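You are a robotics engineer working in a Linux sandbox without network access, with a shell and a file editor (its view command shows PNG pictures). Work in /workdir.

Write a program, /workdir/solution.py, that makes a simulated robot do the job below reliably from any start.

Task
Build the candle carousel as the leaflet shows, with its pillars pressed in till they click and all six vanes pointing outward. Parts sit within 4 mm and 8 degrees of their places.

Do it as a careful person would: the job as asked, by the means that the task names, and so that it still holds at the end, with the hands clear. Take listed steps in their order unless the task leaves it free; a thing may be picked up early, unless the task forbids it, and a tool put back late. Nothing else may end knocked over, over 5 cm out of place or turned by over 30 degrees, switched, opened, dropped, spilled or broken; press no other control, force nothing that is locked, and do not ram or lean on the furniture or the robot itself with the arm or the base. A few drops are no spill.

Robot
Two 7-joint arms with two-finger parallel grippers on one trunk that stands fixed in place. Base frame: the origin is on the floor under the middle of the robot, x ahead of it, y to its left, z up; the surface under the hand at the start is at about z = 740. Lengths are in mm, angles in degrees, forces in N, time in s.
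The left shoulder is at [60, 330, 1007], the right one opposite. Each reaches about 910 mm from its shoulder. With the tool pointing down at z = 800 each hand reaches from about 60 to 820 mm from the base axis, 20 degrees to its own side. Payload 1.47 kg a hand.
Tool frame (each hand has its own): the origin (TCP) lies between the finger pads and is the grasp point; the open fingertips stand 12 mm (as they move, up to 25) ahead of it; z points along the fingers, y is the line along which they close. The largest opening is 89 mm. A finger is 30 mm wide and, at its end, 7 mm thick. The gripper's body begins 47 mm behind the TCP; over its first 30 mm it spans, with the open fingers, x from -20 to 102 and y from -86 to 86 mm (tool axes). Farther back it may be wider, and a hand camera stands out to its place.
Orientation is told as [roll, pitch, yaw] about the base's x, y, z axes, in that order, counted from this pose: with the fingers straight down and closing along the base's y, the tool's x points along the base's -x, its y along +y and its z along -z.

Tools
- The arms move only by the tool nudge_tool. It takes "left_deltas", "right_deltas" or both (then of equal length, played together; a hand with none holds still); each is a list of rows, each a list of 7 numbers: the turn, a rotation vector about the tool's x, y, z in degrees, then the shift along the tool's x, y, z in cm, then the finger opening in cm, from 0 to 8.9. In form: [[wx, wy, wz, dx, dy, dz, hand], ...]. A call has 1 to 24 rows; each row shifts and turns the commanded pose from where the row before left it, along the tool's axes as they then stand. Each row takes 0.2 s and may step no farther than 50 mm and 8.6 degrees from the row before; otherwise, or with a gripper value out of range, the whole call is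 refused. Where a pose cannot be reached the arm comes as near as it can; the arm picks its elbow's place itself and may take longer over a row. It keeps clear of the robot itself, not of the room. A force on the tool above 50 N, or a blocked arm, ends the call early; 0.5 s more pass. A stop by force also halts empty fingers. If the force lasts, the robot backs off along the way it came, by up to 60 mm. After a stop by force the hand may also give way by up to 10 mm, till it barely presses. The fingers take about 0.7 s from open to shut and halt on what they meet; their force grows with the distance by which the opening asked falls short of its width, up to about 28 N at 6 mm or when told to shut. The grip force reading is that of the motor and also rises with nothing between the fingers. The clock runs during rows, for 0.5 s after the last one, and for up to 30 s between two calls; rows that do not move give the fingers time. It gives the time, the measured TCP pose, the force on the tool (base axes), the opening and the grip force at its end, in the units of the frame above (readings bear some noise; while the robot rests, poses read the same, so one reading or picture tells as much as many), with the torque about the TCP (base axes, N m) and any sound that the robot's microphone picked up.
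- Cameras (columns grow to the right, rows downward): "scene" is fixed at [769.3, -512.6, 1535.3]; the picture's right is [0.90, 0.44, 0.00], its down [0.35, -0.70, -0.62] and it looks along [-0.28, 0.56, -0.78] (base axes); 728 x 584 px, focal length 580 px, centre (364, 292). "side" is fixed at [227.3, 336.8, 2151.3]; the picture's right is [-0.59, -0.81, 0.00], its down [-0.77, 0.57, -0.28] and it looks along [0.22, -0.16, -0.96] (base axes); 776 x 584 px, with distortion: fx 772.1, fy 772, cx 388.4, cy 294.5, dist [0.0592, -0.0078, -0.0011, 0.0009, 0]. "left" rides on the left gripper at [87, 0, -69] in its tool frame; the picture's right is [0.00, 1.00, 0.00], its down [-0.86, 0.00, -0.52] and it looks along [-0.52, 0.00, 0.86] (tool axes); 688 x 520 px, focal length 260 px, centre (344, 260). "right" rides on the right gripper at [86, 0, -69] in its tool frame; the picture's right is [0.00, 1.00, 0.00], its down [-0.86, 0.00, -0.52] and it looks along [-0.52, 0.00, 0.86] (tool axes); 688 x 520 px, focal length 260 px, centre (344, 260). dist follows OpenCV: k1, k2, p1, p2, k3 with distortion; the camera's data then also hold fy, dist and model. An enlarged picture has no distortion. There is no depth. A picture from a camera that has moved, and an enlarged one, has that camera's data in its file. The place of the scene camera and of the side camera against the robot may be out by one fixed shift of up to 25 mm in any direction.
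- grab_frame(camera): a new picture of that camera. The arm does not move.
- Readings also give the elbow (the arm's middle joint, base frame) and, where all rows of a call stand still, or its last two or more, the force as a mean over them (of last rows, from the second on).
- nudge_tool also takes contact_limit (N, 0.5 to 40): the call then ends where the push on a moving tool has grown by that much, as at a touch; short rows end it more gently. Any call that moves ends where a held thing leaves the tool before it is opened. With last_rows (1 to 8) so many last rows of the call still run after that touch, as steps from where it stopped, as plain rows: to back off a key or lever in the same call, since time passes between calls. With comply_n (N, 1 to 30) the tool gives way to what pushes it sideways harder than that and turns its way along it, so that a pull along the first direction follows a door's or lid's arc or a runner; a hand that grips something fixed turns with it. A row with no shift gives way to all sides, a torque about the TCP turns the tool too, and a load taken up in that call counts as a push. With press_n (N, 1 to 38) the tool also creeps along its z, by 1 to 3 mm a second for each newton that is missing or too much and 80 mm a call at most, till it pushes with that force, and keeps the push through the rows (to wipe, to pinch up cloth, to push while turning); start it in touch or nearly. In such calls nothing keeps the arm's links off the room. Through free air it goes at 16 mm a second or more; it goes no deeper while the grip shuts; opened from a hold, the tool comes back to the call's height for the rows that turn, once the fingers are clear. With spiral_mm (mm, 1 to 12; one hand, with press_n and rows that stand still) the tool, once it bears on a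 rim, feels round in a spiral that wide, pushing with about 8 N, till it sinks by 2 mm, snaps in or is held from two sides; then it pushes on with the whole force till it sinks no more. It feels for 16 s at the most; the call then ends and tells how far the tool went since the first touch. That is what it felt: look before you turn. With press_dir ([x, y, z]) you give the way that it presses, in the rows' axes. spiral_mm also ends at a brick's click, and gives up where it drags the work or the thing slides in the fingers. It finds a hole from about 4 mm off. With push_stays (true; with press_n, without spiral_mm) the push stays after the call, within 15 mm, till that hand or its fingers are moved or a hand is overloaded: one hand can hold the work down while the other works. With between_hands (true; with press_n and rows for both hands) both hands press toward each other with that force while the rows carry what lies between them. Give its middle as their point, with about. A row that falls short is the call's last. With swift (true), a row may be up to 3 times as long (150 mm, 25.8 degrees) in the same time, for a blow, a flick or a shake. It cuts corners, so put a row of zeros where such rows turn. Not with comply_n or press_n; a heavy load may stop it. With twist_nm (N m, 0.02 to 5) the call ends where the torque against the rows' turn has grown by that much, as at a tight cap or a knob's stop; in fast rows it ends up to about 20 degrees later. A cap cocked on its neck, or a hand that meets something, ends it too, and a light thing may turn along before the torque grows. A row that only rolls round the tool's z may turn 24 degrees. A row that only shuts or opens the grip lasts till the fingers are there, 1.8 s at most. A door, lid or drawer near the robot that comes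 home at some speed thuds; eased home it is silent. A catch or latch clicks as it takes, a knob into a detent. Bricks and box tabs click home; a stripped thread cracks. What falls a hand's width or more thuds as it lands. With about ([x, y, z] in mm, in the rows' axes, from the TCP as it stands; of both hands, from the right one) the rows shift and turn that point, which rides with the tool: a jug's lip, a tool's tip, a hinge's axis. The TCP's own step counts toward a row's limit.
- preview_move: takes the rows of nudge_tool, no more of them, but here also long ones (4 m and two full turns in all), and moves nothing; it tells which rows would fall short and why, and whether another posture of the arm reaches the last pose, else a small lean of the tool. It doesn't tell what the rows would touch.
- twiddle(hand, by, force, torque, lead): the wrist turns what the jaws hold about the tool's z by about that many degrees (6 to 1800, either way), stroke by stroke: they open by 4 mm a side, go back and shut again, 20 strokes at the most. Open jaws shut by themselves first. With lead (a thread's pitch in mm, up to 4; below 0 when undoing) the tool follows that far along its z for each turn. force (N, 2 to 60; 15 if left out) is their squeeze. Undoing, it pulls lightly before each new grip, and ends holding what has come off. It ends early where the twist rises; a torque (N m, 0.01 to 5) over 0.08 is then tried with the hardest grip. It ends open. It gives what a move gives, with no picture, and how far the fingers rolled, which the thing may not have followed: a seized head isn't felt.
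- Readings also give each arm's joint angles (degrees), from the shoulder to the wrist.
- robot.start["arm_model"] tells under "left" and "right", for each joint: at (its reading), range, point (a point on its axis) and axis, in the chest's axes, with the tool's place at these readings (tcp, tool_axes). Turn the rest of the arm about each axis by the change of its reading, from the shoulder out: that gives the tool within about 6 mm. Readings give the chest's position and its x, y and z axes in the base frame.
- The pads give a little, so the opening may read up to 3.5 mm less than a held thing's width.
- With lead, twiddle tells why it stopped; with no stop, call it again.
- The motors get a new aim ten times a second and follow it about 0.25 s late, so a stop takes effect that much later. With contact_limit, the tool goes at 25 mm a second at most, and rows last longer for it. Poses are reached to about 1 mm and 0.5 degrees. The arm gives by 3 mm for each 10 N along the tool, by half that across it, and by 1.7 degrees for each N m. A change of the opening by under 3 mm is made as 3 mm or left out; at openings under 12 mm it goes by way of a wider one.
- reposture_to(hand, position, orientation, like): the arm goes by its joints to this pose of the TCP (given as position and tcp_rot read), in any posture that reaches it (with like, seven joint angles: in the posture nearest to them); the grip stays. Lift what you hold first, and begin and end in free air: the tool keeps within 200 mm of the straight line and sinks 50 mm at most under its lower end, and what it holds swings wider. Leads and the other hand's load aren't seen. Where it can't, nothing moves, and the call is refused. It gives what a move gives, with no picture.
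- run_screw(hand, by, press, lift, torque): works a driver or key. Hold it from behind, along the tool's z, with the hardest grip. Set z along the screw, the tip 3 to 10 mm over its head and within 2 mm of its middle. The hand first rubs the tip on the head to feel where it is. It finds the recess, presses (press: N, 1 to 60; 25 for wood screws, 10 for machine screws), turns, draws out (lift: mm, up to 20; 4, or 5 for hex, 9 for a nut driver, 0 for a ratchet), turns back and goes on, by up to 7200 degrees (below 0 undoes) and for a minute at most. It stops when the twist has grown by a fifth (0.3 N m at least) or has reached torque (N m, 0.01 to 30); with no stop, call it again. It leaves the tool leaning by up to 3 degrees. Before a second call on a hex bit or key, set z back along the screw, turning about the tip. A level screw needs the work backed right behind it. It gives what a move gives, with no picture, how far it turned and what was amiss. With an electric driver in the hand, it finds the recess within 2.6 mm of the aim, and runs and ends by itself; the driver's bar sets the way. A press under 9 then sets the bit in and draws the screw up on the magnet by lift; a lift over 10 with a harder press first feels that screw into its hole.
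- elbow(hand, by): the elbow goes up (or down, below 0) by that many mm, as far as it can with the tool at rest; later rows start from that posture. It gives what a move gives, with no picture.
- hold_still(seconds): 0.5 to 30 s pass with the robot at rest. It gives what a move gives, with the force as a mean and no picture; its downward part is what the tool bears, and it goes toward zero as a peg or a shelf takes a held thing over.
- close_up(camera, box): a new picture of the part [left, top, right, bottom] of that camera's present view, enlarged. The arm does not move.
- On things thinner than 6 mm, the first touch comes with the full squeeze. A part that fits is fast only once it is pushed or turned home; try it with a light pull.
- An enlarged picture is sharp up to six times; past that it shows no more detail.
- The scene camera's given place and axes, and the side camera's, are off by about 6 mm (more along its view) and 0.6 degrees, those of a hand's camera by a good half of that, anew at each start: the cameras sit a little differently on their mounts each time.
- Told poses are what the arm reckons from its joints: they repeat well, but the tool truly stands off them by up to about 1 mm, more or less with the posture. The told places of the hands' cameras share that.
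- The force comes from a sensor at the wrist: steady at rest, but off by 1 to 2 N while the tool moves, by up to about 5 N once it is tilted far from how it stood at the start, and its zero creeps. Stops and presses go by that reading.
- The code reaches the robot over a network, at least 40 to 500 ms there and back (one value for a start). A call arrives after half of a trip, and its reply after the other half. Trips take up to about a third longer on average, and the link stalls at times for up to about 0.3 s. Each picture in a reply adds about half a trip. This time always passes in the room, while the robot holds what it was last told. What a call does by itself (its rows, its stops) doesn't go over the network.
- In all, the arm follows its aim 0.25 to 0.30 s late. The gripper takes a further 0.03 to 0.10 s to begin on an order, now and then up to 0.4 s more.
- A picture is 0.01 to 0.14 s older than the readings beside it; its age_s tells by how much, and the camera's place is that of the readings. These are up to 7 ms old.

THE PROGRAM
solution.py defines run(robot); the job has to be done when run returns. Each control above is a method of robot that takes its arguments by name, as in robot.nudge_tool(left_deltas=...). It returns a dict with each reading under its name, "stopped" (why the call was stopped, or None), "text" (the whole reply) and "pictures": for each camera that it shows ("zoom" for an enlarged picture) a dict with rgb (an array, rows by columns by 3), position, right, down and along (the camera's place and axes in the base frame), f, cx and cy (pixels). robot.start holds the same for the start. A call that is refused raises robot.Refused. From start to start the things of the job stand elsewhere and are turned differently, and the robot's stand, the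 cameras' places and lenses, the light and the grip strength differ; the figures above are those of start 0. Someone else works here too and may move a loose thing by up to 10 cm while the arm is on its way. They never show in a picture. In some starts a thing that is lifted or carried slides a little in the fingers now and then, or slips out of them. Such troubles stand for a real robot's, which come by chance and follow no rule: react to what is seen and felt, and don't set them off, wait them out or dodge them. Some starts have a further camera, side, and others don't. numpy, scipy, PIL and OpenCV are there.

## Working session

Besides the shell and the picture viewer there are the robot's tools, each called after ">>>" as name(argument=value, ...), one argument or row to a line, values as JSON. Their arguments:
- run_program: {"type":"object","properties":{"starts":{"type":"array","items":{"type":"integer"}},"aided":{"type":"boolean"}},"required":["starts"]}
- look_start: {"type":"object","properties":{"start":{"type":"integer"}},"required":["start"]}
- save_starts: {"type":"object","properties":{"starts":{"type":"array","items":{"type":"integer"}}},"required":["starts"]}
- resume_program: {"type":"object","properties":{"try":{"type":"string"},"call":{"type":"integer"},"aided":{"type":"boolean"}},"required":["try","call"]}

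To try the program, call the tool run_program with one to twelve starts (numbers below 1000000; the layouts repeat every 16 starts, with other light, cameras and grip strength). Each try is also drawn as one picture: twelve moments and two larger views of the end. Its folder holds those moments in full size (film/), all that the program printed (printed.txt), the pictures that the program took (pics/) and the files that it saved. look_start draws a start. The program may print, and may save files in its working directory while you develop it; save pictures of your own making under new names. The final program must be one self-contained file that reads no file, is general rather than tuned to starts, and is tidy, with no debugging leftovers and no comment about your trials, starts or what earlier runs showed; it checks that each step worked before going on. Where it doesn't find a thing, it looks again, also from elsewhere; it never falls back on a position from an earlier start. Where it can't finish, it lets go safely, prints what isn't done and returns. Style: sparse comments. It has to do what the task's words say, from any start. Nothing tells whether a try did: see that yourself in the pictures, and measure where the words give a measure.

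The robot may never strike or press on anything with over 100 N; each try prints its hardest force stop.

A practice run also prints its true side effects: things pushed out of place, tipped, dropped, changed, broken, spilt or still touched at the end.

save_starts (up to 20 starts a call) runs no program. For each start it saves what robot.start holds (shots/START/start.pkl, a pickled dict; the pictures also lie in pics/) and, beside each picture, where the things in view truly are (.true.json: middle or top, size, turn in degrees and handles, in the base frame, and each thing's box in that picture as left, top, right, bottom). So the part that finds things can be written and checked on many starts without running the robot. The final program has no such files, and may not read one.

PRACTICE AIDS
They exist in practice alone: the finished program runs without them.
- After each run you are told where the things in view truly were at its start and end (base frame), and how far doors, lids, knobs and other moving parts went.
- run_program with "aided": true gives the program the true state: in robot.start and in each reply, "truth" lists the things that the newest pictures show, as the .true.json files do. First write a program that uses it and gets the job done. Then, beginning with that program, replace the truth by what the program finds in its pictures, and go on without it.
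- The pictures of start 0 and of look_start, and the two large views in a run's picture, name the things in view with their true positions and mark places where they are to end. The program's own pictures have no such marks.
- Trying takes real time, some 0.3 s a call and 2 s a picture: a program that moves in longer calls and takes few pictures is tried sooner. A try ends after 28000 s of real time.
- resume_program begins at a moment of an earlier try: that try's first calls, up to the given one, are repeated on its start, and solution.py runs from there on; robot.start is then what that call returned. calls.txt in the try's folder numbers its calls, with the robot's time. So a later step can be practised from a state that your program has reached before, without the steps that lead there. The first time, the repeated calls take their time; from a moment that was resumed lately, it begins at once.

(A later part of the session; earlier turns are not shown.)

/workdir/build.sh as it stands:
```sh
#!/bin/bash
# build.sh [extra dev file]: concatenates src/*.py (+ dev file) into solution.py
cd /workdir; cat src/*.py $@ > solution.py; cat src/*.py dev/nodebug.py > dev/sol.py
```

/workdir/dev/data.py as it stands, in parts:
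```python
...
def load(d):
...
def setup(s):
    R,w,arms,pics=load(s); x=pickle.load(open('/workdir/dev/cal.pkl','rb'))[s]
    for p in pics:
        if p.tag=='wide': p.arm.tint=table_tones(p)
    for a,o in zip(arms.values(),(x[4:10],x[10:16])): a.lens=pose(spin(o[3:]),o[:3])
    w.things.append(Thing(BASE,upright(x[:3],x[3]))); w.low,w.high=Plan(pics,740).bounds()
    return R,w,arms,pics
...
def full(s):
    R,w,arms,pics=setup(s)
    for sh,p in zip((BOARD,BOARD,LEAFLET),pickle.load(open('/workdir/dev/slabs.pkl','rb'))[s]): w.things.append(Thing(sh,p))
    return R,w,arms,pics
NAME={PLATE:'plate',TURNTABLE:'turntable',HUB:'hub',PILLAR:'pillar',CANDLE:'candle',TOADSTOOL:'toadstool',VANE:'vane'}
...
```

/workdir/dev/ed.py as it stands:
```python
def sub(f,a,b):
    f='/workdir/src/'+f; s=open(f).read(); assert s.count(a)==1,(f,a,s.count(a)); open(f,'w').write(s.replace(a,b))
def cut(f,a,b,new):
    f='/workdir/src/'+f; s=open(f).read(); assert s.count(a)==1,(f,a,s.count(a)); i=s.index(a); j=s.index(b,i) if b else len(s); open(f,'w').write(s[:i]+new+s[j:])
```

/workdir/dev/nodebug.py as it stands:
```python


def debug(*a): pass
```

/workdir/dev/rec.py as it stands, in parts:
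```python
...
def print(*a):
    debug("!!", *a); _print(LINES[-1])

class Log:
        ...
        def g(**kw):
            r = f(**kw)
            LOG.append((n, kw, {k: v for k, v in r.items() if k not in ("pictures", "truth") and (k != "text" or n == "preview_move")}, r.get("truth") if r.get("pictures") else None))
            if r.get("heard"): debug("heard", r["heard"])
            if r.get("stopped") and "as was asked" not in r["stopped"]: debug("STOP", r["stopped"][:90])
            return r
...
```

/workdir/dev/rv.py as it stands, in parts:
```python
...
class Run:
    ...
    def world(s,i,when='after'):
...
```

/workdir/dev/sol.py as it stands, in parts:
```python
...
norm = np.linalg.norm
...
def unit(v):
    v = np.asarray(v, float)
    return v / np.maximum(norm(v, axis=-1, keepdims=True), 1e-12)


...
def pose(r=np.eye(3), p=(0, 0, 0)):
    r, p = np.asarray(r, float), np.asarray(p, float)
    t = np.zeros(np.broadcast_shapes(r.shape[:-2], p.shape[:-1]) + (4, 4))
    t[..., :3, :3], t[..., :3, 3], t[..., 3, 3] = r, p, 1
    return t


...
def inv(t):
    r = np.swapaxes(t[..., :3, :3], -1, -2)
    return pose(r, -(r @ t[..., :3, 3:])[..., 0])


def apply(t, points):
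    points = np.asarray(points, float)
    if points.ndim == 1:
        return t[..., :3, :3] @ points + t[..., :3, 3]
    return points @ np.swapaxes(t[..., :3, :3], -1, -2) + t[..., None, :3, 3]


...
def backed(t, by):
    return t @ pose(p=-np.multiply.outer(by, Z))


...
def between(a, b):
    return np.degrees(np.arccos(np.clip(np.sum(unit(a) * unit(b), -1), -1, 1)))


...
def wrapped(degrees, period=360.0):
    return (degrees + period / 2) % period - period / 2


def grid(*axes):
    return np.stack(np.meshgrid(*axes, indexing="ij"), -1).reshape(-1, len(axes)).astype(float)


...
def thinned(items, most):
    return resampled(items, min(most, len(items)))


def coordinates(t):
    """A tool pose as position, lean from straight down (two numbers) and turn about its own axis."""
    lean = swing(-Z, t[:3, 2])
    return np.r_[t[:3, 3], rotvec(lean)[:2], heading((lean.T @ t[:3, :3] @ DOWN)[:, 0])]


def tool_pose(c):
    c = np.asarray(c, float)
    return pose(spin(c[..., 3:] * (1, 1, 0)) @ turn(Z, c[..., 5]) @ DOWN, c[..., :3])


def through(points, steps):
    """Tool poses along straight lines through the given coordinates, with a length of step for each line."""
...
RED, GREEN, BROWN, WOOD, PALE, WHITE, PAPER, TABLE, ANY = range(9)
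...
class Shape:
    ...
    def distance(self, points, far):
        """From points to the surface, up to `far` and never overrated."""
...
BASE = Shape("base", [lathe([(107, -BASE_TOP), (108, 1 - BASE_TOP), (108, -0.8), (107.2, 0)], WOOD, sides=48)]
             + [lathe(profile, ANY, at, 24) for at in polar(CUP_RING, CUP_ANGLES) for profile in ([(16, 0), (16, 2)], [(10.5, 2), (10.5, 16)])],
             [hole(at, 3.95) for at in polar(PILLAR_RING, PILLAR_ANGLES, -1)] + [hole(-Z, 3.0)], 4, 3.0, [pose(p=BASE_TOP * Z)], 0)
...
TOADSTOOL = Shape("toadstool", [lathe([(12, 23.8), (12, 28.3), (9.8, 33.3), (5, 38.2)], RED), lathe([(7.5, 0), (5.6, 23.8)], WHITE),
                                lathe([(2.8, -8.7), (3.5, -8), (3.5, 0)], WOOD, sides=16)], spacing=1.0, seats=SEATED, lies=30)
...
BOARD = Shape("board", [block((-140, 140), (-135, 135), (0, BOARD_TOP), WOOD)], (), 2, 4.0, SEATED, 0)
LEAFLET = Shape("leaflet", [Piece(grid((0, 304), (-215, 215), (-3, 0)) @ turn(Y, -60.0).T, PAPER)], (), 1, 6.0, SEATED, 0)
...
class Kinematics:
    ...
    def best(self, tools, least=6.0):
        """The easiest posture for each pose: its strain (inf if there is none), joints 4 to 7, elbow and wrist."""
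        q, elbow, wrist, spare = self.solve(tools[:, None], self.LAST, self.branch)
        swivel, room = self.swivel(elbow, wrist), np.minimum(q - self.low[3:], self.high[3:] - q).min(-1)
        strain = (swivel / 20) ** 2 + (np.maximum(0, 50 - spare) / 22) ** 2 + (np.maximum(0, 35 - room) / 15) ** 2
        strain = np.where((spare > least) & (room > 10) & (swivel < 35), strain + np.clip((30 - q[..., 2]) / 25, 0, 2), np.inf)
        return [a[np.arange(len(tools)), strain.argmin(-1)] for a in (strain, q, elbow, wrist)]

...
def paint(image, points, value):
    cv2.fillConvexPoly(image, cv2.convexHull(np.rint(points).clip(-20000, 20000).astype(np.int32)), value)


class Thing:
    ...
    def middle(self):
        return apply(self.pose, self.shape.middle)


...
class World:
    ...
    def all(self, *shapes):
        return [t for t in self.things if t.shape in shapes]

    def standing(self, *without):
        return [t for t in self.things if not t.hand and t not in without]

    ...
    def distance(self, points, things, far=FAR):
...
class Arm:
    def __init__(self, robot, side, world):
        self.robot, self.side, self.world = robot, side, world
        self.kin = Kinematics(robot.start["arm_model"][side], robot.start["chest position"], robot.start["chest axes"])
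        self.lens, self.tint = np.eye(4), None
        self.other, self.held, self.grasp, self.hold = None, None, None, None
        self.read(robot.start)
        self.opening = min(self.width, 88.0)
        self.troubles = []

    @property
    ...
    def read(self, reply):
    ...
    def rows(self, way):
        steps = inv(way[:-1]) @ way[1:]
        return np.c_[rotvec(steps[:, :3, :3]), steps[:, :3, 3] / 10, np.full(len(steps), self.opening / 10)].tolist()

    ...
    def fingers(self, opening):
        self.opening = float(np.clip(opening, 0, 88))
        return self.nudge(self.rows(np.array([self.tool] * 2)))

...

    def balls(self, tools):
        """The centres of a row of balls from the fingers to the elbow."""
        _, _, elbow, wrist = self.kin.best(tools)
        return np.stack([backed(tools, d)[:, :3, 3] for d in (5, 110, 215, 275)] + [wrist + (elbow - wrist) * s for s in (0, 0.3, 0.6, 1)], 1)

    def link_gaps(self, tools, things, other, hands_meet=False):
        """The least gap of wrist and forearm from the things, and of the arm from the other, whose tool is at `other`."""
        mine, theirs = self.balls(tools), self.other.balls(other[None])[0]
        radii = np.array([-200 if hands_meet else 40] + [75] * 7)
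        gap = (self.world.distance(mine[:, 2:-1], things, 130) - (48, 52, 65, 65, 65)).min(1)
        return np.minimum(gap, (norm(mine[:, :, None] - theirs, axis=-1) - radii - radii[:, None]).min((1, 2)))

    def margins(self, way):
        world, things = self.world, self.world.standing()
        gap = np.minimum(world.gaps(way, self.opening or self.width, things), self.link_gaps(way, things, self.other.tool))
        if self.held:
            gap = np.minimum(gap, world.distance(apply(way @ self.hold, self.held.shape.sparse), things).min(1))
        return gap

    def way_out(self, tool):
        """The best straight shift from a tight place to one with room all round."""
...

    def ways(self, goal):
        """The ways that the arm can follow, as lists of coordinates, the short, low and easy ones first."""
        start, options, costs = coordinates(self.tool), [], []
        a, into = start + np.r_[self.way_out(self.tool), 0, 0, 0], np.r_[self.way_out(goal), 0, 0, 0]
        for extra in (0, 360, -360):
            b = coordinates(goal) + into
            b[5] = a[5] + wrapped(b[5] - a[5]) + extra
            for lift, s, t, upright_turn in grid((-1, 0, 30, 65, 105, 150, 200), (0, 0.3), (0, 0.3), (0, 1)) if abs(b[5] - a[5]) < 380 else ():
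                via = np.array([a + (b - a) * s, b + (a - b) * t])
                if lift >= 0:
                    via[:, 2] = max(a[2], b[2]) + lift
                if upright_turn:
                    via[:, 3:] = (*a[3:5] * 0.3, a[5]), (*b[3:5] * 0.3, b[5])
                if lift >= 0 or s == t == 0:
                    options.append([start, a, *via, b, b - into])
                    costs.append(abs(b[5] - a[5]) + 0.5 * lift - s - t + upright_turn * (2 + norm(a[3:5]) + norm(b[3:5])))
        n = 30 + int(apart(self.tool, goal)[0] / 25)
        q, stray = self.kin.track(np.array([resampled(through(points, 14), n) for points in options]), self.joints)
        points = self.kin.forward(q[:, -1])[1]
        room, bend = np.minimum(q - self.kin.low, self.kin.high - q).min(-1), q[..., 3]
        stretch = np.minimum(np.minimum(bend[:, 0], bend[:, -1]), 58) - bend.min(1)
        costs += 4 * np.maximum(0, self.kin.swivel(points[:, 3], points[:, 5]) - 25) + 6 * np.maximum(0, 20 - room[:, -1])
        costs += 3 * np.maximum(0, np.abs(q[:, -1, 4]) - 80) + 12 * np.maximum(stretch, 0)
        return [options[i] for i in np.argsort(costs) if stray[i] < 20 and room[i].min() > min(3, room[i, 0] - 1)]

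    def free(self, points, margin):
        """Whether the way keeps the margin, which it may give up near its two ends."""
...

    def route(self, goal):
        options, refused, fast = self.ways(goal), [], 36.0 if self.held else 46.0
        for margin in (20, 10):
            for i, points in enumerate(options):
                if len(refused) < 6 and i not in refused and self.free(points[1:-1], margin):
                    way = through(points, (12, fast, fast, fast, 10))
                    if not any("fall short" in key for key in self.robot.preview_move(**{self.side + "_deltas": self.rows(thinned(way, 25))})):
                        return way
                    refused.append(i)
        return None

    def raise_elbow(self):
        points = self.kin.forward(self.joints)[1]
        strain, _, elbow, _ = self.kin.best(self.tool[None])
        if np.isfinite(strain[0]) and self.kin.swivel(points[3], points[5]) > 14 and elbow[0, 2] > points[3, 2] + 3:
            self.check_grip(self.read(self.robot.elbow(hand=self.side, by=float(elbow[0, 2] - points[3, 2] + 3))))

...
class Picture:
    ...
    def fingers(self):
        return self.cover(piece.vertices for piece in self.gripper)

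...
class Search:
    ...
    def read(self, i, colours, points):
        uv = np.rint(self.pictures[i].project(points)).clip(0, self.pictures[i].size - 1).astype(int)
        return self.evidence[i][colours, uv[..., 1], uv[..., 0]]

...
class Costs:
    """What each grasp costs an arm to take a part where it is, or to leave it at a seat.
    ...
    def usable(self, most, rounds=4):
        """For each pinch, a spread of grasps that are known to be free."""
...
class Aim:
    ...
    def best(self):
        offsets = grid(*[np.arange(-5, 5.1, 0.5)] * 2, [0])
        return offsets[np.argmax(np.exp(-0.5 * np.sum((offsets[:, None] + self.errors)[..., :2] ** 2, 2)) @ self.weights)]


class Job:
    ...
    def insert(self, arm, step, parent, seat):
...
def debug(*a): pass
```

```bash
cd /workdir
cat dev/t10.py dev/t12.py; cat src/30_kin.py
```

```text
from data import *
from multiprocessing import Pool
def one(s):
    R,w0,arms,pics=setup(s); by={x.name:x for x in (*NAME,BASE,BOARD,LEAFLET)}
    class Rb: start=R['start']
    job=Job(Rb); w=job.world; w.low,w.high=w0.low,w0.high
    w.things=[Thing(by[n],p) for n,p in pickle.load(open('found%d.pkl'%s,'rb'))]; line='%d'%s
    for st in STEPS:
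        t0=time.time(); line+='\n   %s'%st.shape.name[:5]
        for _ in st.seats:
            try: p,r=job.plan(st)
            except Setback as e: line+=' | NONE '+str([round(between(t.pose[:3,2],Z)) for t in w.all(st.shape) if not t.parent]); break
            g=r.first; line+=' | t%d %s%.1f w%d l%d'%(between(p.pose[:3,2],Z),g.arm.side[0],r.cost,g.width,between((p.pose@g.tool)[:3,2],-Z))+('>%d'%r.second.width if r.second else '')
            p.parent,p.seat=w.all(st.parent)[0],r.seat; w.arrange(p.parent)
        line+=' %.0fs'%(time.time()-t0)
    return line
if __name__=='__main__':
    with Pool(2) as P:
        for l in P.imap(one,[int(a) for a in sys.argv[1:]] or range(16)): print(l,flush=True)
from rv import *
def case(n,s,goal,side):
    r=Run(n,s); w=r.world(None); 
    last=[e[2] for e in r.log if 'left_position' in e[2]][-1]
    for a in r.arms.values():
        a.read(last); a.opening=0.0 if any(t.hand is a for t in w.things) else 23.
        for t in w.things:
            if t.hand is a: a.hold=inv(a.tool)@t.pose; a.held=t
    a=r.arms[side]; a.other.tool=a.other.home
    class P:
        def preview_move(s,**k): return {}
    a.robot=P(); t0=time.time(); g=tool_pose(goal)
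    print(a.margins(g[None]),a.way_out(g),[x.kin.best(x.home[None])[:2] for x in r.arms.values()]); way=a.route(g); print(time.time()-t0, None if way is None else (len(way),a.margins(way).round()))
case(14,10,[510,-76,856,1,0,81],'left')
case(14,2,[305,305,839,3,-7,24],'right')
case(14,3,[610,32,840,7,1,-77],'left')
r=Run(14,6);k=r.arms['left'].kin
for j4 in (15,20,25,30,35,45):
    q=k.at.copy();q[3]=j4;p=k.forward(q)[1]; print(j4,norm(p[3]-p[0])+norm(p[5]-p[3])-norm(p[5]-p[0]))


# ---------------------------------------------------------------- the gripper and the arm's kinematics

EYE = np.array([87.0, 0, -69])


def tip(opening):
    """How far the fingertips stand ahead of the TCP."""
    return np.sqrt(55 ** 2 - ((opening - 18) / 2) ** 2) - 30


def gripper_boxes(opening):
    """Boxes (x, y and z ranges) that cover the half of the gripper with y > 0; the first is the finger's pad."""
    h, t = opening / 2, tip(opening)
    return np.array([
        [-15.4, 15.4, h, h + 7.2, t - 40, t], [-12, 12, h + 1, h + 10, t - 40, t - 3],
        [-8.5, 8.5, h + 1, h + 13.5, t - 40, t - 6.5], [-14, 14, min(h + 2, 30), h + 19, -50, t - 36],
        [-7.5, 7.5, h + 10, h + 33, -50, t - 45], [-7.5, 7.5, h + 10, 55 + 0.75 * h, -70 - 0.4 * h, t - 54],
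        [-25, 25, 0, 52, -62, -47], [-30, 30, 0, 52, -95, -62], [-38, 38, 0, 52, -190, -95],
        [-60, -30, 0, 20, -122, -79], [73, 111, 0, 15, -100, -62], [35, 85, 0, 6, -126, -85],
    ]).reshape(-1, 3, 2)


def box_distance(boxes, points):
    """From points in the tool's frame to the nearest of the mirrored boxes; below 0 inside."""
    x, y, z = (np.float32(c) for c in (points[..., 0], np.abs(points[..., 1]), points[..., 2]))
    best = np.full(x.shape, 1e4, np.float32)
    for (x0, x1), (y0, y1), (z0, z1) in np.float32(boxes):
        dx, dz = np.maximum(x0 - x, x - x1), np.maximum(z0 - z, z - z1)
        dy = np.maximum(y0 - y, y - y1) if y0 else y - y1
        deep = np.maximum(np.maximum(dx, dy), dz)
        away = np.sqrt(np.maximum(dx, 0) ** 2 + np.maximum(dy, 0) ** 2 + np.maximum(dz, 0) ** 2)
        best = np.minimum(best, np.where(deep < 0, deep, away))
    return best


def gripper_points(opening, dense=False):
    """The corners of the boxes, or points all over them."""
    counts = [(9, 3, 11)] + [(5, 3, 9)] * 2 + [(4, 4, 4)] * 9 if dense else [(2, 2, 2)] * 12
    points = np.concatenate([grid(*(np.linspace(*span, k) for span, k in zip(box, n))) for box, n in zip(gripper_boxes(opening), counts)])
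    return np.concatenate([points, points * (1, -1, 1)])


def two_turns(w1, w2, a, b, branch):
    """Angles such that turn(w1) @ turn(w2) @ a = b."""
    c, n = w1 @ w2, np.cross(w1, w2)
    p, q = (c * (a @ w2) - b @ w1) / (c * c - 1), (c * (b @ w1) - a @ w2) / (c * c - 1)
    rest = (np.sum(a * a, -1) - p ** 2 - q ** 2 - 2 * p * q * c) / (n @ n)
    middle = p[..., None] * w1 + q[..., None] * w2 + branch * np.sqrt(np.maximum(rest, 0))[..., None] * n
    return angle_about(w1, middle, b), angle_about(w2, a, middle), rest >= 0


class Kinematics:
    """Closed-form postures of one arm, one for each angle of its last joint."""
    LAST = np.arange(-168.0, 169.0, 8.0)

    def __init__(self, model, chest, chest_axes):
        axes = np.array(chest_axes, float).T
        self.at = np.array(model["at"], float)
        self.low, self.high = np.array(model["range"], float).T
        self.points, self.axes = np.array(model["point"]) @ axes.T + chest, unit(np.array(model["axis"]) @ axes.T)
        self.tool = pose(spin(rotvec(axes @ np.array(model["tool_axes"]).T)), axes @ model["tcp"] + chest)
        self.shoulder = self.points[0]
        self.branch = min((1, -1), key=lambda b: norm(self.solve(self.tool, self.at[6], b)[0] - self.at[3:]))

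    def solve(self, tool, last, branch):
        """Joints 4 to 7, the elbow, the wrist and the reach to spare."""
        s, e, w = self.points[[0, 3, 5]]
        moved = tool @ inv(self.tool)
        hand = moved[..., :3, :3] @ turn(self.axes[6], self.at[6] - last)
        wrist = apply(moved, self.points[6]) + hand @ (w - self.points[6])
        upper, fore, span = norm(s - e), norm(w - e), norm(wrist - s, axis=-1)
        now = angle_about(self.axes[3], s - e, w - e)
        t4 = np.sign(now) * np.degrees(np.arccos(((upper ** 2 + fore ** 2 - span ** 2) / (2 * upper * fore)).clip(-1, 1))) - now
        r4 = turn(self.axes[3], t4)
        t5, t6, found = two_turns(self.axes[4], self.axes[5], ((s - wrist)[..., None, :] @ hand)[..., 0, :], (s - e) @ r4 + e - w, branch)
        r3 = hand @ np.swapaxes(r4 @ turn(self.axes[4], t5) @ turn(self.axes[5], t6), -1, -2)
        middle = (self.low + self.high)[3:] / 2
        q = wrapped(np.stack([t4, t5, t6, last - self.at[6] + 0 * t4], -1) + self.at[3:] - middle) + middle
        return q, r3 @ (e - s) + s, wrist, np.where(found, upper + fore - span, -100)

    def swivel(self, elbow, wrist):
        return np.abs(angle_about(unit(wrist - self.shoulder), Z, elbow - self.shoulder))

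    def best(self, tools, least=6.0):
        """The easiest posture for each pose: its strain (inf if there is none), joints 4 to 7, elbow and wrist."""
        q, elbow, wrist, spare = self.solve(tools[:, None], self.LAST, self.branch)
        swivel, room = self.swivel(elbow, wrist), np.minimum(q - self.low[3:], self.high[3:] - q).min(-1)
        strain = (swivel / 20) ** 2 + (np.maximum(0, 50 - spare) / 22) ** 2 + (np.maximum(0, 35 - room) / 15) ** 2
        strain = np.where((spare > least) & (room > 10) & (swivel < 35), strain + np.clip((30 - q[..., 2]) / 25, 0, 2), np.inf)
        return [a[np.arange(len(tools)), strain.argmin(-1)] for a in (strain, q, elbow, wrist)]

    def natural(self, tool):
        _, q, _, wrist = self.best(tool[None])
        return np.r_[-heading(wrist[0] - self.shoulder), 0, 0, q[0]]

    def forward(self, q):
        """The tool's pose, and a point and the direction of each joint's axis."""
        t, points, axes = np.eye(4) + np.zeros(q.shape[:-1] + (1, 1)), [], []
        for i, (point, axis) in enumerate(zip(self.points, self.axes)):
            points.append(apply(t, point))
            axes.append(t[..., :3, :3] @ axis)
            r = turn(axis, q[..., i] - self.at[i])
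            t = t @ pose(r, point - r @ point)
        return t @ self.tool, np.stack(points, -2), np.stack(axes, -2)

    def track(self, ways, joints):
        """The joints along ways of equal length, moved as little as can be, and how far the tool strays."""
        q, passed, stray = np.tile(joints, (len(ways), 1)), [], np.zeros(len(ways))
        for goal in np.swapaxes(ways, 0, 1):
            for _ in range(2):
                tool, points, axes = self.forward(q)
                rates = np.concatenate([np.cross(axes, tool[:, None, :3, 3] - points) / 300, axes], -1)
                error = np.c_[(goal - tool)[:, :3, 3] / 300, np.cross(tool[:, :3, :3], goal[:, :3, :3], axis=1).sum(-1) / 2]
                ease = np.radians(0.25 * (np.maximum(0, 30 - q + self.low) - np.maximum(0, 30 + q - self.high)))
                wanted = error - np.einsum("njk,nj->nk", rates, ease)
                step = rates @ np.linalg.solve(np.swapaxes(rates, 1, 2) @ rates + 1e-4 * np.eye(6), wanted[..., None])
                q = np.clip(q + np.degrees(step[..., 0] + ease).clip(-40, 40), self.low, self.high)
            passed.append(q)
            stray = np.maximum(stray, 300 * norm(error, axis=1))
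        return np.stack(passed, 1), stray
```

```bash
cd /workdir && export OPENBLAS_NUM_THREADS=1 && cat > dev/t15.py <<'E'
from rv import *
def state(n,s,call,pic,when='after'):
    r=Run(n,s); w=r.world(pic,when)
    last=[e[2] for e in r.log[:call] if 'left_position' in e[2]][-1]
    for a in r.arms.values():
        a.read(last); a.opening=0.0 if a.held else 24.
    class P:
        def preview_move(s,**k): return {}
    for a in r.arms.values(): a.robot=P()
    return r,w
def why(a,goal):
    t0=time.time(); opts=a.ways(goal); print('options',len(opts),'goal margin',a.margins(goal[None]),'out',a.way_out(goal),'strain',a.kin.best(goal[None])[:2], 'joints',a.joints)
    for p in opts[:4]: print(np.array(p).round(), a.margins(through(p,20)).round())
    way=a.route(goal); print('route',time.time()-t0, None if way is None else (len(way),a.margins(way).round()))
if __name__=='__main__':
    r,w=state(16,13,374,None); a=r.arms['left']; a.held=next(t for t in w.things if t.hand); 
    e=[e[2] for e in r.log if 'left_position' in e[2]][-1]; a.hold=None; h=a.held; a.held=None; a.read(e); a.hold=inv(a.tool)@h.pose; a.held=h; a.opening=0
    why(a,tool_pose([743,98,868,0,-7,179]))
    r,w=state(16,7,133,20); why(r.arms['right'],tool_pose([252,382,831,17,-24,-145]))
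E
python dev/t15.py
```

```text
options 12 goal margin [13.39] out [ 7.72 -0.   12.86] strain [array([1.56]), array([[54.14,  5.8 , 65.42, 16.  ]])] joints [ 14.5  -4.8   5.8 107.    0.6  77.8  34.3]
[[ 486.  170. 1060.   -0.    0. -166.]
 [ 486.  170. 1060.   -0.    0. -166.]
 [ 565.  148. 1060.   -0.   -2. -170.]
 [ 671.  120. 1060.   -0.   -5. -176.]
 [ 751.   98.  881.    0.   -7. -181.]
 [ 743.   98.  868.    0.   -7. -181.]] [25. 25. 25. 25. 25. 25. 25. 25. 25. 25. 25. 25. 25. 25. 25. 25. 19.  2. -1.  8. 16. 23. 13.]
[[ 486.  170. 1060.   -0.    0. -166.]
 [ 486.  170. 1060.   -0.    0. -166.]
 [ 486.  170. 1060.   -0.    0. -166.]
 [ 751.   98.  881.    0.   -7. -181.]
 [ 751.   98.  881.    0.   -7. -181.]
 [ 743.   98.  868.    0.   -7. -181.]] [25. 25. 25. 25. 25. 25. 25. 25. 21. 14.  4. -2. -2. -3. -3. -2.  8. 23. 13.]
[[ 486.  170. 1060.   -0.    0. -166.]
 [ 486.  170. 1060.   -0.    0. -166.]
 [ 486.  170. 1060.   -0.    0. -166.]
 [ 671.  120. 1060.   -0.   -5. -176.]
 [ 751.   98.  881.    0.   -7. -181.]
 [ 743.   98.  868.    0.   -7. -181.]] [25. 25. 25. 25. 25. 25. 25. 25. 25. 25. 25. 25. 25. 25. 25. 19.  2. -1.  8. 16. 23. 13.]
[[ 486.  170. 1060.   -0.    0. -166.]
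 [ 486.  170. 1060.   -0.    0. -166.]
 [ 486.  170. 1060.   -0.    0. -166.]
 [ 671.  120. 1060.    0.   -2. -181.]
 [ 751.   98.  881.    0.   -7. -181.]
 [ 743.   98.  868.    0.   -7. -181.]] [25. 25. 25. 25. 25. 25. 25. 25. 25. 25. 25. 25. 25. 25. 25. 25. 19.  2. -1.  7. 16. 23. 13.]
route 1.0997414588928223 None
options 25 goal margin [25.] out [0. 0. 0.] strain [array([0.05]), array([[ 76.37, -26.82,  36.57,  64.  ]])] joints [ -4.4 -16.3  23.9 116.8   6.6  78.2 117.5]
[[ 430. -170. 1060.   -0.    0.   80.]
 [ 430. -170. 1060.   -0.    0.   80.]
 [ 430. -170. 1060.   -0.    0.   80.]
 [ 252.  382.  831.   17.  -24.  215.]
 [ 252.  382.  831.   17.  -24.  215.]
 [ 252.  382.  831.   17.  -24.  215.]] [25. 25. 25. 25. 25. 25. 25. 25. 25. 25. 25. 25. 25. 25. 25. 25. 25. 25. 25. 25. 25. 25. 25. 25. 25. 25. 25. 25. 25. 25. 25. 25. 25.]
[[ 430. -170. 1060.   -0.    0.   80.]
 [ 430. -170. 1060.   -0.    0.   80.]
 [ 377.   -5. 1060.    5.   -7.  120.]
 [ 305.  216. 1060.   12.  -17.  174.]
 [ 252.  382.  831.   17.  -24.  215.]
 [ 252.  382.  831.   17.  -24.  215.]] [25. 25. 25. 25. 25. 25. 25. 25. 25. 25. 25. 25. 25. 25. 25. 25. 25. 25. 25. 25. 25. 25. 25. 25. 25. 25. 25. 25. 25. 25. 25. 25. 25. 25. 25. 25. 25.]
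[[ 430. -170. 1060.   -0.    0.   80.]
 [ 430. -170. 1060.   -0.    0.   80.]
 [ 430. -170. 1060.   -0.    0.   80.]
 [ 305.  216. 1060.   12.  -17.  174.]
 [ 252.  382.  831.   17.  -24.  215.]
 [ 252.  382.  831.   17.  -24.  215.]] [25. 25. 25. 25. 25. 25. 25. 25. 25. 25. 25. 25. 25. 25. 25. 25. 25. 25. 25. 25. 25. 25. 25. 25. 25. 25. 25. 25. 25. 25. 25. 25. 25. 25. 25. 25. 25.]
[[ 430. -170. 1060.   -0.    0.   80.]
 [ 430. -170. 1060.   -0.    0.   80.]
 [ 377.   -5. 1090.    5.   -7.  120.]
 [ 305.  216. 1090.   12.  -17.  174.]
 [ 252.  382.  831.   17.  -24.  215.]
 [ 252.  382.  831.   17.  -24.  215.]] [25. 25. 25. 25. 25. 25. 25. 25. 25. 25. 25. 25. 25. 25. 25. 25. 25. 25. 25. 25. 25. 25. 25. 25. 25. 25. 25. 25. 21. 19. 20. 23. 25. 25. 25. 25. 25. 25.]
route 0.27864503860473633 (22, array([25., 25., 25., 25., 25., 25., 25., 25., 25., 25., 25., 25., 25., 25., 25., 25., 25., 25., 25., 25., 25., 25.]))
```

```bash
cd /workdir && export OPENBLAS_NUM_THREADS=1 && cat > dev/pv.py <<'E'
import pickle,sys,glob
for d in sys.argv[1:]:
    R=pickle.load(open(d+'/rec.pkl','rb'))
    for i,(n,kw,r,_) in enumerate(R['log']):
        if n=='preview_move' and 'fall short' in r['text']: print(d[5:],i,len(list(kw.values())[0]),r['text'][:330].replace('\n',' '))
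E
python dev/pv.py runs/016_start{0,5,7,8,11,13,14} | cut -c1-380 | awk 'NR<8||NR%5==0' | head -24
```

```text
016_start7 112 24 right hand would fall short: row 24 (row 24: the arm would meet the other arm; short by 88.0 mm and 9.0 degrees; no clear posture reaches the last pose from here; it does with the tool turned by [2.0, 14.0, 5.0] degrees about the base axes)
016_start7 113 23 right hand would fall short: row 23 (row 23: the arm would meet the other arm; short by 43.0 mm and 6.0 degrees; no clear posture reaches the last pose from here; it does with the tool turned by [2.0, 14.0, 5.0] degrees about the base axes)
016_start7 114 24 right hand would fall short: row 24 (row 24: the arm would meet the other arm; short by 88.0 mm and 9.0 degrees; no clear posture reaches the last pose from here; it does with the tool turned by [2.0, 14.0, 5.0] degrees about the base axes)
016_start7 115 24 right hand would fall short: row 21, 22, 23, 24 (row 21: the arm would meet the other arm; short by 31.0 mm and 3.0 degrees; no clear posture reaches the last pose from here; it does with the tool turned by [2.0, 14.0, 5.0] degrees about the base axes)
016_start7 116 24 right hand would fall short: row 21, 22, 23, 24 (row 21: the arm would meet the other arm; short by 31.0 mm and 3.0 degrees; no clear posture reaches the last pose from here; it does with the tool turned by [2.0, 14.0, 5.0] degrees about the base axes)
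016_start7 117 24 right hand would fall short: row 21, 22, 23, 24 (row 21: the arm would meet the other arm; short by 38.0 mm and 3.0 degrees; no clear posture reaches the last pose from here; it does with the tool turned by [2.0, 14.0, 5.0] degrees about the base axes)
016_start7 121 24 right hand would fall short: row 20, 21, 22, 23, 24 (row 20: the arm would meet the other arm; short by 37.0 mm and 12.0 degrees; no clear posture reaches the last pose from here; it does with the tool turned by [2.0, 14.0, 5.0] degrees about the base axes)
016_start7 124 24 right hand would fall short: row 20, 21, 22, 23, 24 (row 20: the arm would meet the other arm; short by 43.0 mm and 13.0 degrees; no clear posture reaches the last pose from here; it does with the tool turned by [2.0, 14.0, 5.0] degrees about the base axes)
016_start7 129 22 right hand would fall short: row 17, 18, 19, 20, 21, 22 (row 17: the arm would meet the other arm; short by 8.0 mm and 1.0 degrees; no clear posture reaches the last pose from here; it does with the tool turned by [11.0, 7.0, 7.0] degrees about the base axes)
016_start7 137 17 right hand would fall short: row 12, 13, 14, 15, 16, 17 (row 12: the arm would meet the other arm; short by 8.0 mm and 0.0 degrees; no clear posture reaches the last pose from here; it does with the tool turned by [11.0, 7.0, 7.0] degrees about the base axes)
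```

```bash
cd /workdir && export OPENBLAS_NUM_THREADS=1 && sed -i "s|f='/workdir/src/'+f;|f='/workdir/src/'+f.removesuffix('.py')+'.py';|" dev/ed.py && python - <<'E'
import sys; sys.path.insert(0,'dev')
from ed import *
cut('50_arm','    def balls(self','    def margins(self','''    def balls(self, tools):
        """The centres of a row of balls from the fingers to the shoulder."""
        _, _, elbow, wrist = self.kin.best(tools)
        return np.stack([backed(tools, d)[:, :3, 3] for d in (5, 110, 215, 275)] + [wrist + (elbow - wrist) * s for s in (0, 0.3, 0.6, 1)]
                        + [elbow + (self.kin.shoulder - elbow) * s for s in (0.33, 0.67, 1)], 1)

    def link_gaps(self, tools, things, other, hands_meet=False):
        """The least gap of wrist and forearm from the things, and of the arm from the other, whose tool is at `other`."""
        mine, theirs = self.balls(tools), self.other.balls(other[None])[0]
        radii = np.array([-200 if hands_meet else 40] + [75] * 10)
        gap = (self.world.distance(mine[:, 2:7], things, 130) - (48, 52, 65, 65, 65)).min(1)
        return np.minimum(gap, (norm(mine[:, :, None] - theirs, axis=-1) - radii - radii[:, None]).min((1, 2)))

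''')
cut('50_arm','    def ways(self','        n = 30 + int(','''    def plain_vias(self, a, b):
        for lift, s, t, upright_turn in grid((-1, 0, 30, 65, 105, 150, 200), (0, 0.3), (0, 0.3), (0, 1)):
            via = np.array([a + (b - a) * s, b + (a - b) * t])
            if lift >= 0:
                via[:, 2] = max(a[2], b[2]) + lift
            if upright_turn:
                via[:, 3:] = (*a[3:5] * 0.3, a[5]), (*b[3:5] * 0.3, b[5])
            if lift >= 0 or s == t == 0:
                yield via, 0.5 * lift - s - t + upright_turn * (2 + norm(a[3:5]) + norm(b[3:5]))

    def random_vias(self, a, b):
        """Ways round things, with the tool leaning away from the shoulder to reach farther."""
        for _ in range(250):
            via = a + (b - a) * (self.rng.random((2, 1)) * 0.5 + [[0], [0.5]])
            detour = self.rng.normal(size=(2, 6)) * (70, 70, 35, 8, 8, 25) * self.rng.random() + self.rng.uniform(0, 170) * np.eye(6)[2]
            detour[:, 3:5] += np.cross(unit(via[:, :3] - self.kin.shoulder), Z)[:, :2] * self.rng.uniform(0, 25)
            yield via + detour, 0.2 * np.abs(detour).sum()

    def ways(self, goal, vias):
        """The ways that the arm can follow, as lists of coordinates, the short, low and easy ones first."""
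        start, options, costs = coordinates(self.tool), [], []
        a, into = start + np.r_[self.way_out(self.tool), 0, 0, 0], np.r_[self.way_out(goal), 0, 0, 0]
        for extra in (0, 360, -360):
            b = coordinates(goal) + into
            b[5] = a[5] + wrapped(b[5] - a[5]) + extra
            for via, cost in vias(a, b) if abs(b[5] - a[5]) < 380 else ():
                options.append([start, a, *via, b, b - into])
                costs.append(abs(b[5] - a[5]) + cost)
''')
cut('50_arm','    def route(self','    def raise_elbow(','''    def route(self, goal):
        fast = 36.0 if self.held else 46.0
        for vias in (self.plain_vias, self.random_vias):
            options, refused = self.ways(goal, vias)[:160], []
            for margin in (20, 10):
                for i, points in enumerate(options):
                    if len(refused) < 4 and i not in refused and self.free(points[1:-1], margin):
                        way = through(points, (12, fast, fast, fast, 10))
                        if not any("fall short" in key for key in self.robot.preview_move(**{self.side + "_deltas": self.rows(thinned(way, 25))})):
                            return way
                        refused.append(i)
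        return None

''')
sub('50_arm','        self.troubles = []\n','        self.troubles, self.rng = [], np.random.default_rng(0)\n')
E
./build.sh dev/rec.py; python dev/t15.py; cd dev; python t10.py 4 12
```

```text
options 12 goal margin [13.39] out [ 7.72 -0.   12.86] strain [array([1.56]), array([[54.14,  5.8 , 65.42, 16.  ]])] joints [ 14.5  -4.8   5.8 107.    0.6  77.8  34.3]
route 2.3617641925811768 (16, array([25., 25., 25., 25., 25., 25., 25., 25., 25., 25., 25., 20., 21., 23., 18., 13.]))
options 27 goal margin [-73.98] out [ 2.35 -2.35  2.22] strain [array([0.05]), array([[ 76.37, -26.82,  36.57,  64.  ]])] joints [ -4.4 -16.3  23.9 116.8   6.6  78.2 117.5]
route 0.4569883346557617 (23, array([ 25.,  25.,  25.,  25.,  25.,  25.,  25.,  25.,  25.,  25.,  25.,  25.,  25.,  25.,  25.,  25.,  25.,  25.,  -1., -27., -52., -72., -74.]))
[-73.43]
[-72.9]
[65.]
4
   turnt | t0 l1.0 w5 l6 1s
   toads | t1 l3.1 w24 l7 | t0 l3.3 w24 l6 | NONE [78] 33s
   pilla | t0 r1.7 w16 l7 | t0 r1.4 w16 l6 | t0 r1.4 w16 l0 | t0 r1.4 w16 l0 4s
   top p | t0 l1.7 w24 l6 0s
   candl | t0 l1.7 w13 l0 | t1 l1.2 w13 l5 | t0 r5.3 w13 l30 | t0 r4.7 w13 l7 89s
   hub | t0 l1.4 w18 l6 0s
   vane | t30 r6.7 w12 l7 | t31 r6.5 w12 l1 | t1 r1.8 w12 l1 | t0 r6.9 w12 l22 | t1 r7.0 w12 l31 | t0 r6.8 w12 l29 11s
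12
   turnt | t0 l0.9 w5 l0 1s
   toads | t179 l17.5 w15 l29>24 | t0 l3.3 w24 l7 | NONE [81] 11s
   pilla | t0 l1.7 w16 l15 | t0 l1.5 w16 l6 | t0 r1.4 w16 l6 | t0 r1.4 w16 l6 5s
   top p | t0 l1.1 w24 l0 0s
   candl | t0 l1.7 w13 l0 | t0 l1.7 w13 l0 | t0 l1.1 w13 l6 | t0 l2.2 w13 l6 15s
   hub | t0 l0.8 w18 l0 0s
   vane | t86 r19.9 w12 l8>2 | t87 r12.8 w12 l64 | t0 l2.7 w12 l0 | t2 l5.9 w12 l13 | t0 l5.9 w12 l22 | t0 l5.9 w12 l22 11s
```

```bash
cd /workdir/dev && export OPENBLAS_NUM_THREADS=1 && cat > t16.py <<'E'
from data import *
def job_of(s):
    R,w0,arms,pics=setup(s); by={x.name:x for x in (*NAME,BASE,BOARD,LEAFLET)}
    class Rb: start=R['start']
    job=Job(Rb); w=job.world; w.low,w.high=w0.low,w0.high
    w.things=[Thing(by[n],p) for n,p in pickle.load(open('found%d.pkl'%s,'rb'))]
    job.eyes.base=w.all(BASE)[0]
    return job,w,pics
def top(w,c,size=160,k=3):
    im=np.full((size*k,size*k,3),90,np.uint8)
    for t in sorted(w.things,key=lambda t:t.middle[2]):
        for pc in t.shape.pieces:
            p=(apply(t.pose,pc.vertices)-c)[:,:2]; uv=np.c_[-p[:,1],-p[:,0]]*k+size*k/2
            paint(im,uv,{RED:(40,40,200),GREEN:(40,120,40),WHITE:(255,255,255),BROWN:(30,50,80),PALE:(190,230,250)}.get(pc.colour,(110,160,190)))
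    return im
if __name__=='__main__':
  ims=[]
  for s in (4,12):
    job,w,pics=job_of(s); t=next(t for t in w.all(TOADSTOOL) if 60<between(t.pose[:3,2],Z)<100)
    print(s,t.middle,t.pose[:3,2],'wall',w.high,w.low,'own gap',w.distance(apply(t.pose,t.shape.cloud),w.standing(t)).min())
    ims.append(top(w,t.middle))
    for arm in job.arms:
        c=Costs(arm,t); u=c.usable(30); print(arm.side,len(u),np.isfinite(c.values).sum(),[(g.width,round(g.cost,1),round(between((t.pose@g.tool)[:3,2],-Z)),round(between(g.tool[:3,2],-Z))) for g in sorted(u,key=lambda g:g.cost)[:8]])
  cv2.imwrite('../v/a.png',np.hstack(ims))
E
python t16.py
```

```text
4 [553.15 418.42 750.51] [0.09 0.97 0.21] wall [1212.  560.] [ 420. -636.] own gap 0.16237887917168337
left 30 246 [(np.float64(24.0), np.float64(3.0), 3, 75), (np.float64(24.0), np.float64(3.0), 3, 75), (np.float64(24.0), np.float64(3.1), 3, 75), (np.float64(24.0), np.float64(3.1), 3, 75), (np.float64(24.0), np.float64(3.1), 3, 75), (np.float64(24.0), np.float64(3.1), 3, 75), (np.float64(24.0), np.float64(3.4), 3, 75), (np.float64(24.0), np.float64(3.4), 3, 75)]
right 0 0 []
12 [489.01 583.76 750.3 ] [-0.41  0.9   0.16] wall [1120.  712.] [ 320. -484.] own gap -0.38068336815928205
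left 30 114 [(np.float64(24.0), np.float64(4.0), 6, 75), (np.float64(24.0), np.float64(4.1), 6, 75), (np.float64(24.0), np.float64(4.1), 9, 90), (np.float64(24.0), np.float64(4.1), 9, 90), (np.float64(24.0), np.float64(4.2), 9, 90), (np.float64(24.0), np.float64(4.2), 9, 90), (np.float64(24.0), np.float64(4.4), 9, 90), (np.float64(24.0), np.float64(4.4), 9, 90)]
right 0 0 []
```

View /workdir/v/a.png

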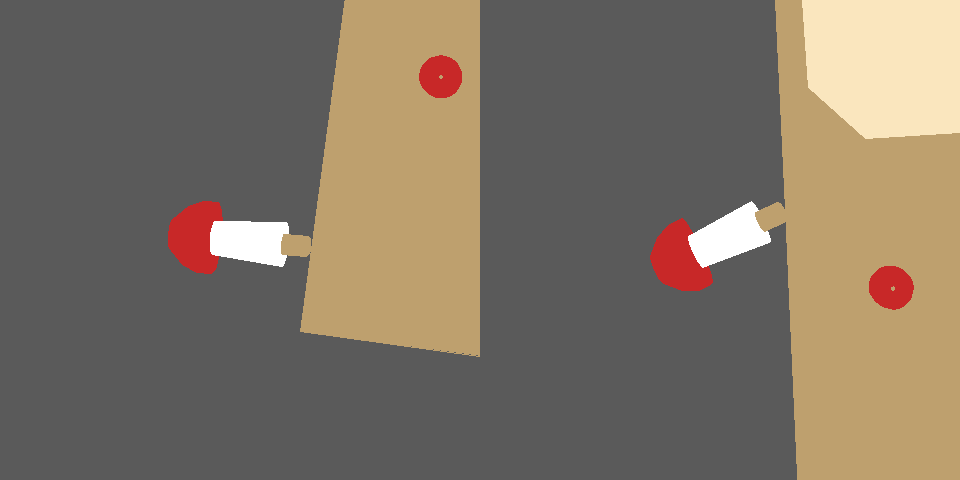

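```bash
cd /workdir && cat > dev/stat.py <<'E'
import sys,re,collections,numpy as np
np.set_printoptions(suppress=True,precision=2,linewidth=170)
S=collections.defaultdict(list)
for d in sys.argv[1:]:
    name='?'
    for l in open(d+'/debug.txt'):
        w=l.replace('[',' ').replace(']',' ').split()
        if len(w)<4: continue
        if w[3]=='PLAN': name=w[4]
        if w[3] in('check','held','pick','take','carousel','hub'):
            v=[float(x) for x in w[4:] if re.match(r'-?\d',x)]
            S[w[3],name].append((v[0],np.hypot(*v[1:3]),v[3],np.hypot(*v[4:6]),abs(v[6])))
        if w[3]=='down': S['down',name].append((int(w[4]),float(w[6]),0,0,0))
for k in sorted(S):
    a=np.array(S[k])
    if k[0]=='down': print(k,'attempts',np.bincount(a[:,0].astype(int)),'h',np.percentile(a[:,1],[0,25,50,75,100]))
    else: print(k,len(a),'q',np.sort(a[:,0])[:3],np.median(a[:,0]),'xy %.1f z %.1f..%.1f tilt %.1f yaw %.1f'%(a[:,1].max(),a[:,2].min(),a[:,2].max(),a[:,3].max(),a[:,4].max()))
E
mv dev/stat.py dev/stats.py; python dev/stats.py runs/016_start{0,5,7,8,11,13}
```

```text
('carousel', 'candle') 38 q [0.81 0.81 0.82] 0.87 xy 2.0 z -0.9..0.1 tilt 0.3 yaw 0.5
('carousel', 'hub') 8 q [0.73 0.75 0.76] 0.765 xy 1.3 z -0.6..0.2 tilt 0.2 yaw 0.1
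('carousel', 'pillar') 75 q [0.72 0.74 0.76] 0.83 xy 1.5 z -1.2..0.9 tilt 0.7 yaw 0.3
('carousel', 'toadstool') 36 q [0.56 0.6  0.62] 0.7 xy 1.7 z -0.6..0.6 tilt 0.1 yaw 0.2
('carousel', 'top') 10 q [0.75 0.77 0.78] 0.825 xy 1.3 z -0.7..0.1 tilt 0.2 yaw 0.1
('carousel', 'turntable') 14 q [0.73 0.78 0.78] 0.85 xy 0.7 z -0.3..0.3 tilt 0.1 yaw 0.1
('carousel', 'vane') 49 q [0.56 0.62 0.63] 0.72 xy 1.5 z -1.1..0.4 tilt 0.4 yaw 0.7
('check', 'candle') 19 q [0.86 0.88 0.89] 0.91 xy 0.4 z -0.8..0.4 tilt 0.4 yaw 0.4
('check', 'hub') 4 q [0.64 0.65 0.72] 0.685 xy 0.1 z -0.2..0.1 tilt 0.6 yaw 0.1
('check', 'pillar') 24 q [0.74 0.81 0.82] 0.895 xy 0.3 z -0.6..1.1 tilt 0.7 yaw 0.4
('check', 'toadstool') 18 q [0.75 0.76 0.77] 0.815 xy 0.7 z -1.8..1.4 tilt 2.5 yaw 0.3
('check', 'top') 5 q [0.8  0.84 0.85] 0.85 xy 0.6 z -0.4..-0.0 tilt 0.2 yaw 0.1
('check', 'turntable') 6 q [0.72 0.72 0.76] 0.765 xy 0.4 z -1.2..-0.9 tilt 0.4 yaw 0.5
('check', 'vane') 24 q [0.61 0.65 0.71] 0.835 xy 1.6 z -2.6..1.5 tilt 4.4 yaw 1.0
('down', 'candle') attempts [19  1  1] h [-0.53  0.02  0.41 12.69 15.07]
('down', 'hub') attempts [4] h [-0.09  0.56  0.81  0.86  0.87]
('down', 'pillar') attempts [24  1] h [-0.43  0.36  0.8   1.18 10.39]
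('down', 'toadstool') attempts [18  1  1] h [-2.66 -1.92 -1.67 -1.11  9.33]
('down', 'top') attempts [5] h [-1.27 -0.53 -0.44 -0.38 -0.29]
('down', 'turntable') attempts [6] h [-3.81 -2.49 -2.46 -2.38 -1.26]
('down', 'vane') attempts [24] h [-2.15 -1.17 -0.62  2.09  7.19]
('held', 'candle') 19 q [0.65 0.69 0.7 ] 0.8 xy 1.3 z -0.3..0.9 tilt 2.5 yaw 0.7
('held', 'hub') 4 q [0.57 0.58 0.66] 0.62 xy 0.8 z -0.3..0.2 tilt 0.6 yaw 0.6
('held', 'pillar') 24 q [0.68 0.68 0.68] 0.77 xy 0.5 z -0.6..1.4 tilt 0.7 yaw 0.3
('held', 'toadstool') 20 q [0.66 0.67 0.68] 0.78 xy 0.8 z -0.7..2.7 tilt 1.4 yaw 0.9
('held', 'top') 5 q [0.75 0.81 0.83] 0.83 xy 0.6 z 0.2..0.8 tilt 0.6 yaw 0.4
('held', 'turntable') 8 q [0.44 0.48 0.7 ] 0.77 xy 0.8 z 0.2..14.8 tilt 1.9 yaw 0.9
('held', 'vane') 26 q [0.71 0.72 0.73] 0.815 xy 0.7 z -0.9..0.7 tilt 3.1 yaw 1.3
('hub', 'hub') 4 q [0.64 0.68 0.72] 0.7 xy 0.4 z -0.1..-0.0 tilt 0.9 yaw 0.6
('hub', 'vane') 49 q [0.54 0.56 0.57] 0.78 xy 0.9 z -0.2..0.3 tilt 4.2 yaw 3.1
('pick', 'candle') 20 q [0.85 0.9  0.9 ] 0.945 xy 1.3 z -0.7..-0.0 tilt 1.6 yaw 0.4
('pick', 'hub') 5 q [0.02 0.61 0.7 ] 0.7 xy 1.3 z -0.2..0.0 tilt 1.1 yaw 0.7
('pick', 'pillar') 24 q [0.77 0.81 0.82] 0.86 xy 2.5 z -0.2..0.1 tilt 0.8 yaw 0.8
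('pick', 'toadstool') 19 q [0.03 0.74 0.76] 0.8 xy 3.6 z -0.6..0.1 tilt 2.1 yaw 1.0
('pick', 'top') 5 q [0.77 0.79 0.89] 0.89 xy 1.0 z -0.7..-0.1 tilt 0.4 yaw 0.4
('pick', 'turntable') 6 q [0.74 0.75 0.76] 0.765 xy 0.9 z -0.3..-0.1 tilt 0.6 yaw 1.8
('pick', 'vane') 24 q [0.8  0.8  0.81] 0.855 xy 2.3 z -0.3..0.8 tilt 2.5 yaw 1.4
('take', 'toadstool') 2 q [0.79 0.87] 0.8300000000000001 xy 1.3 z 0.3..1.1 tilt 1.8 yaw 0.8
('take', 'vane') 1 q [0.86] 0.86 xy 0.5 z 0.3..0.3 tilt 0.6 yaw 0.8
```

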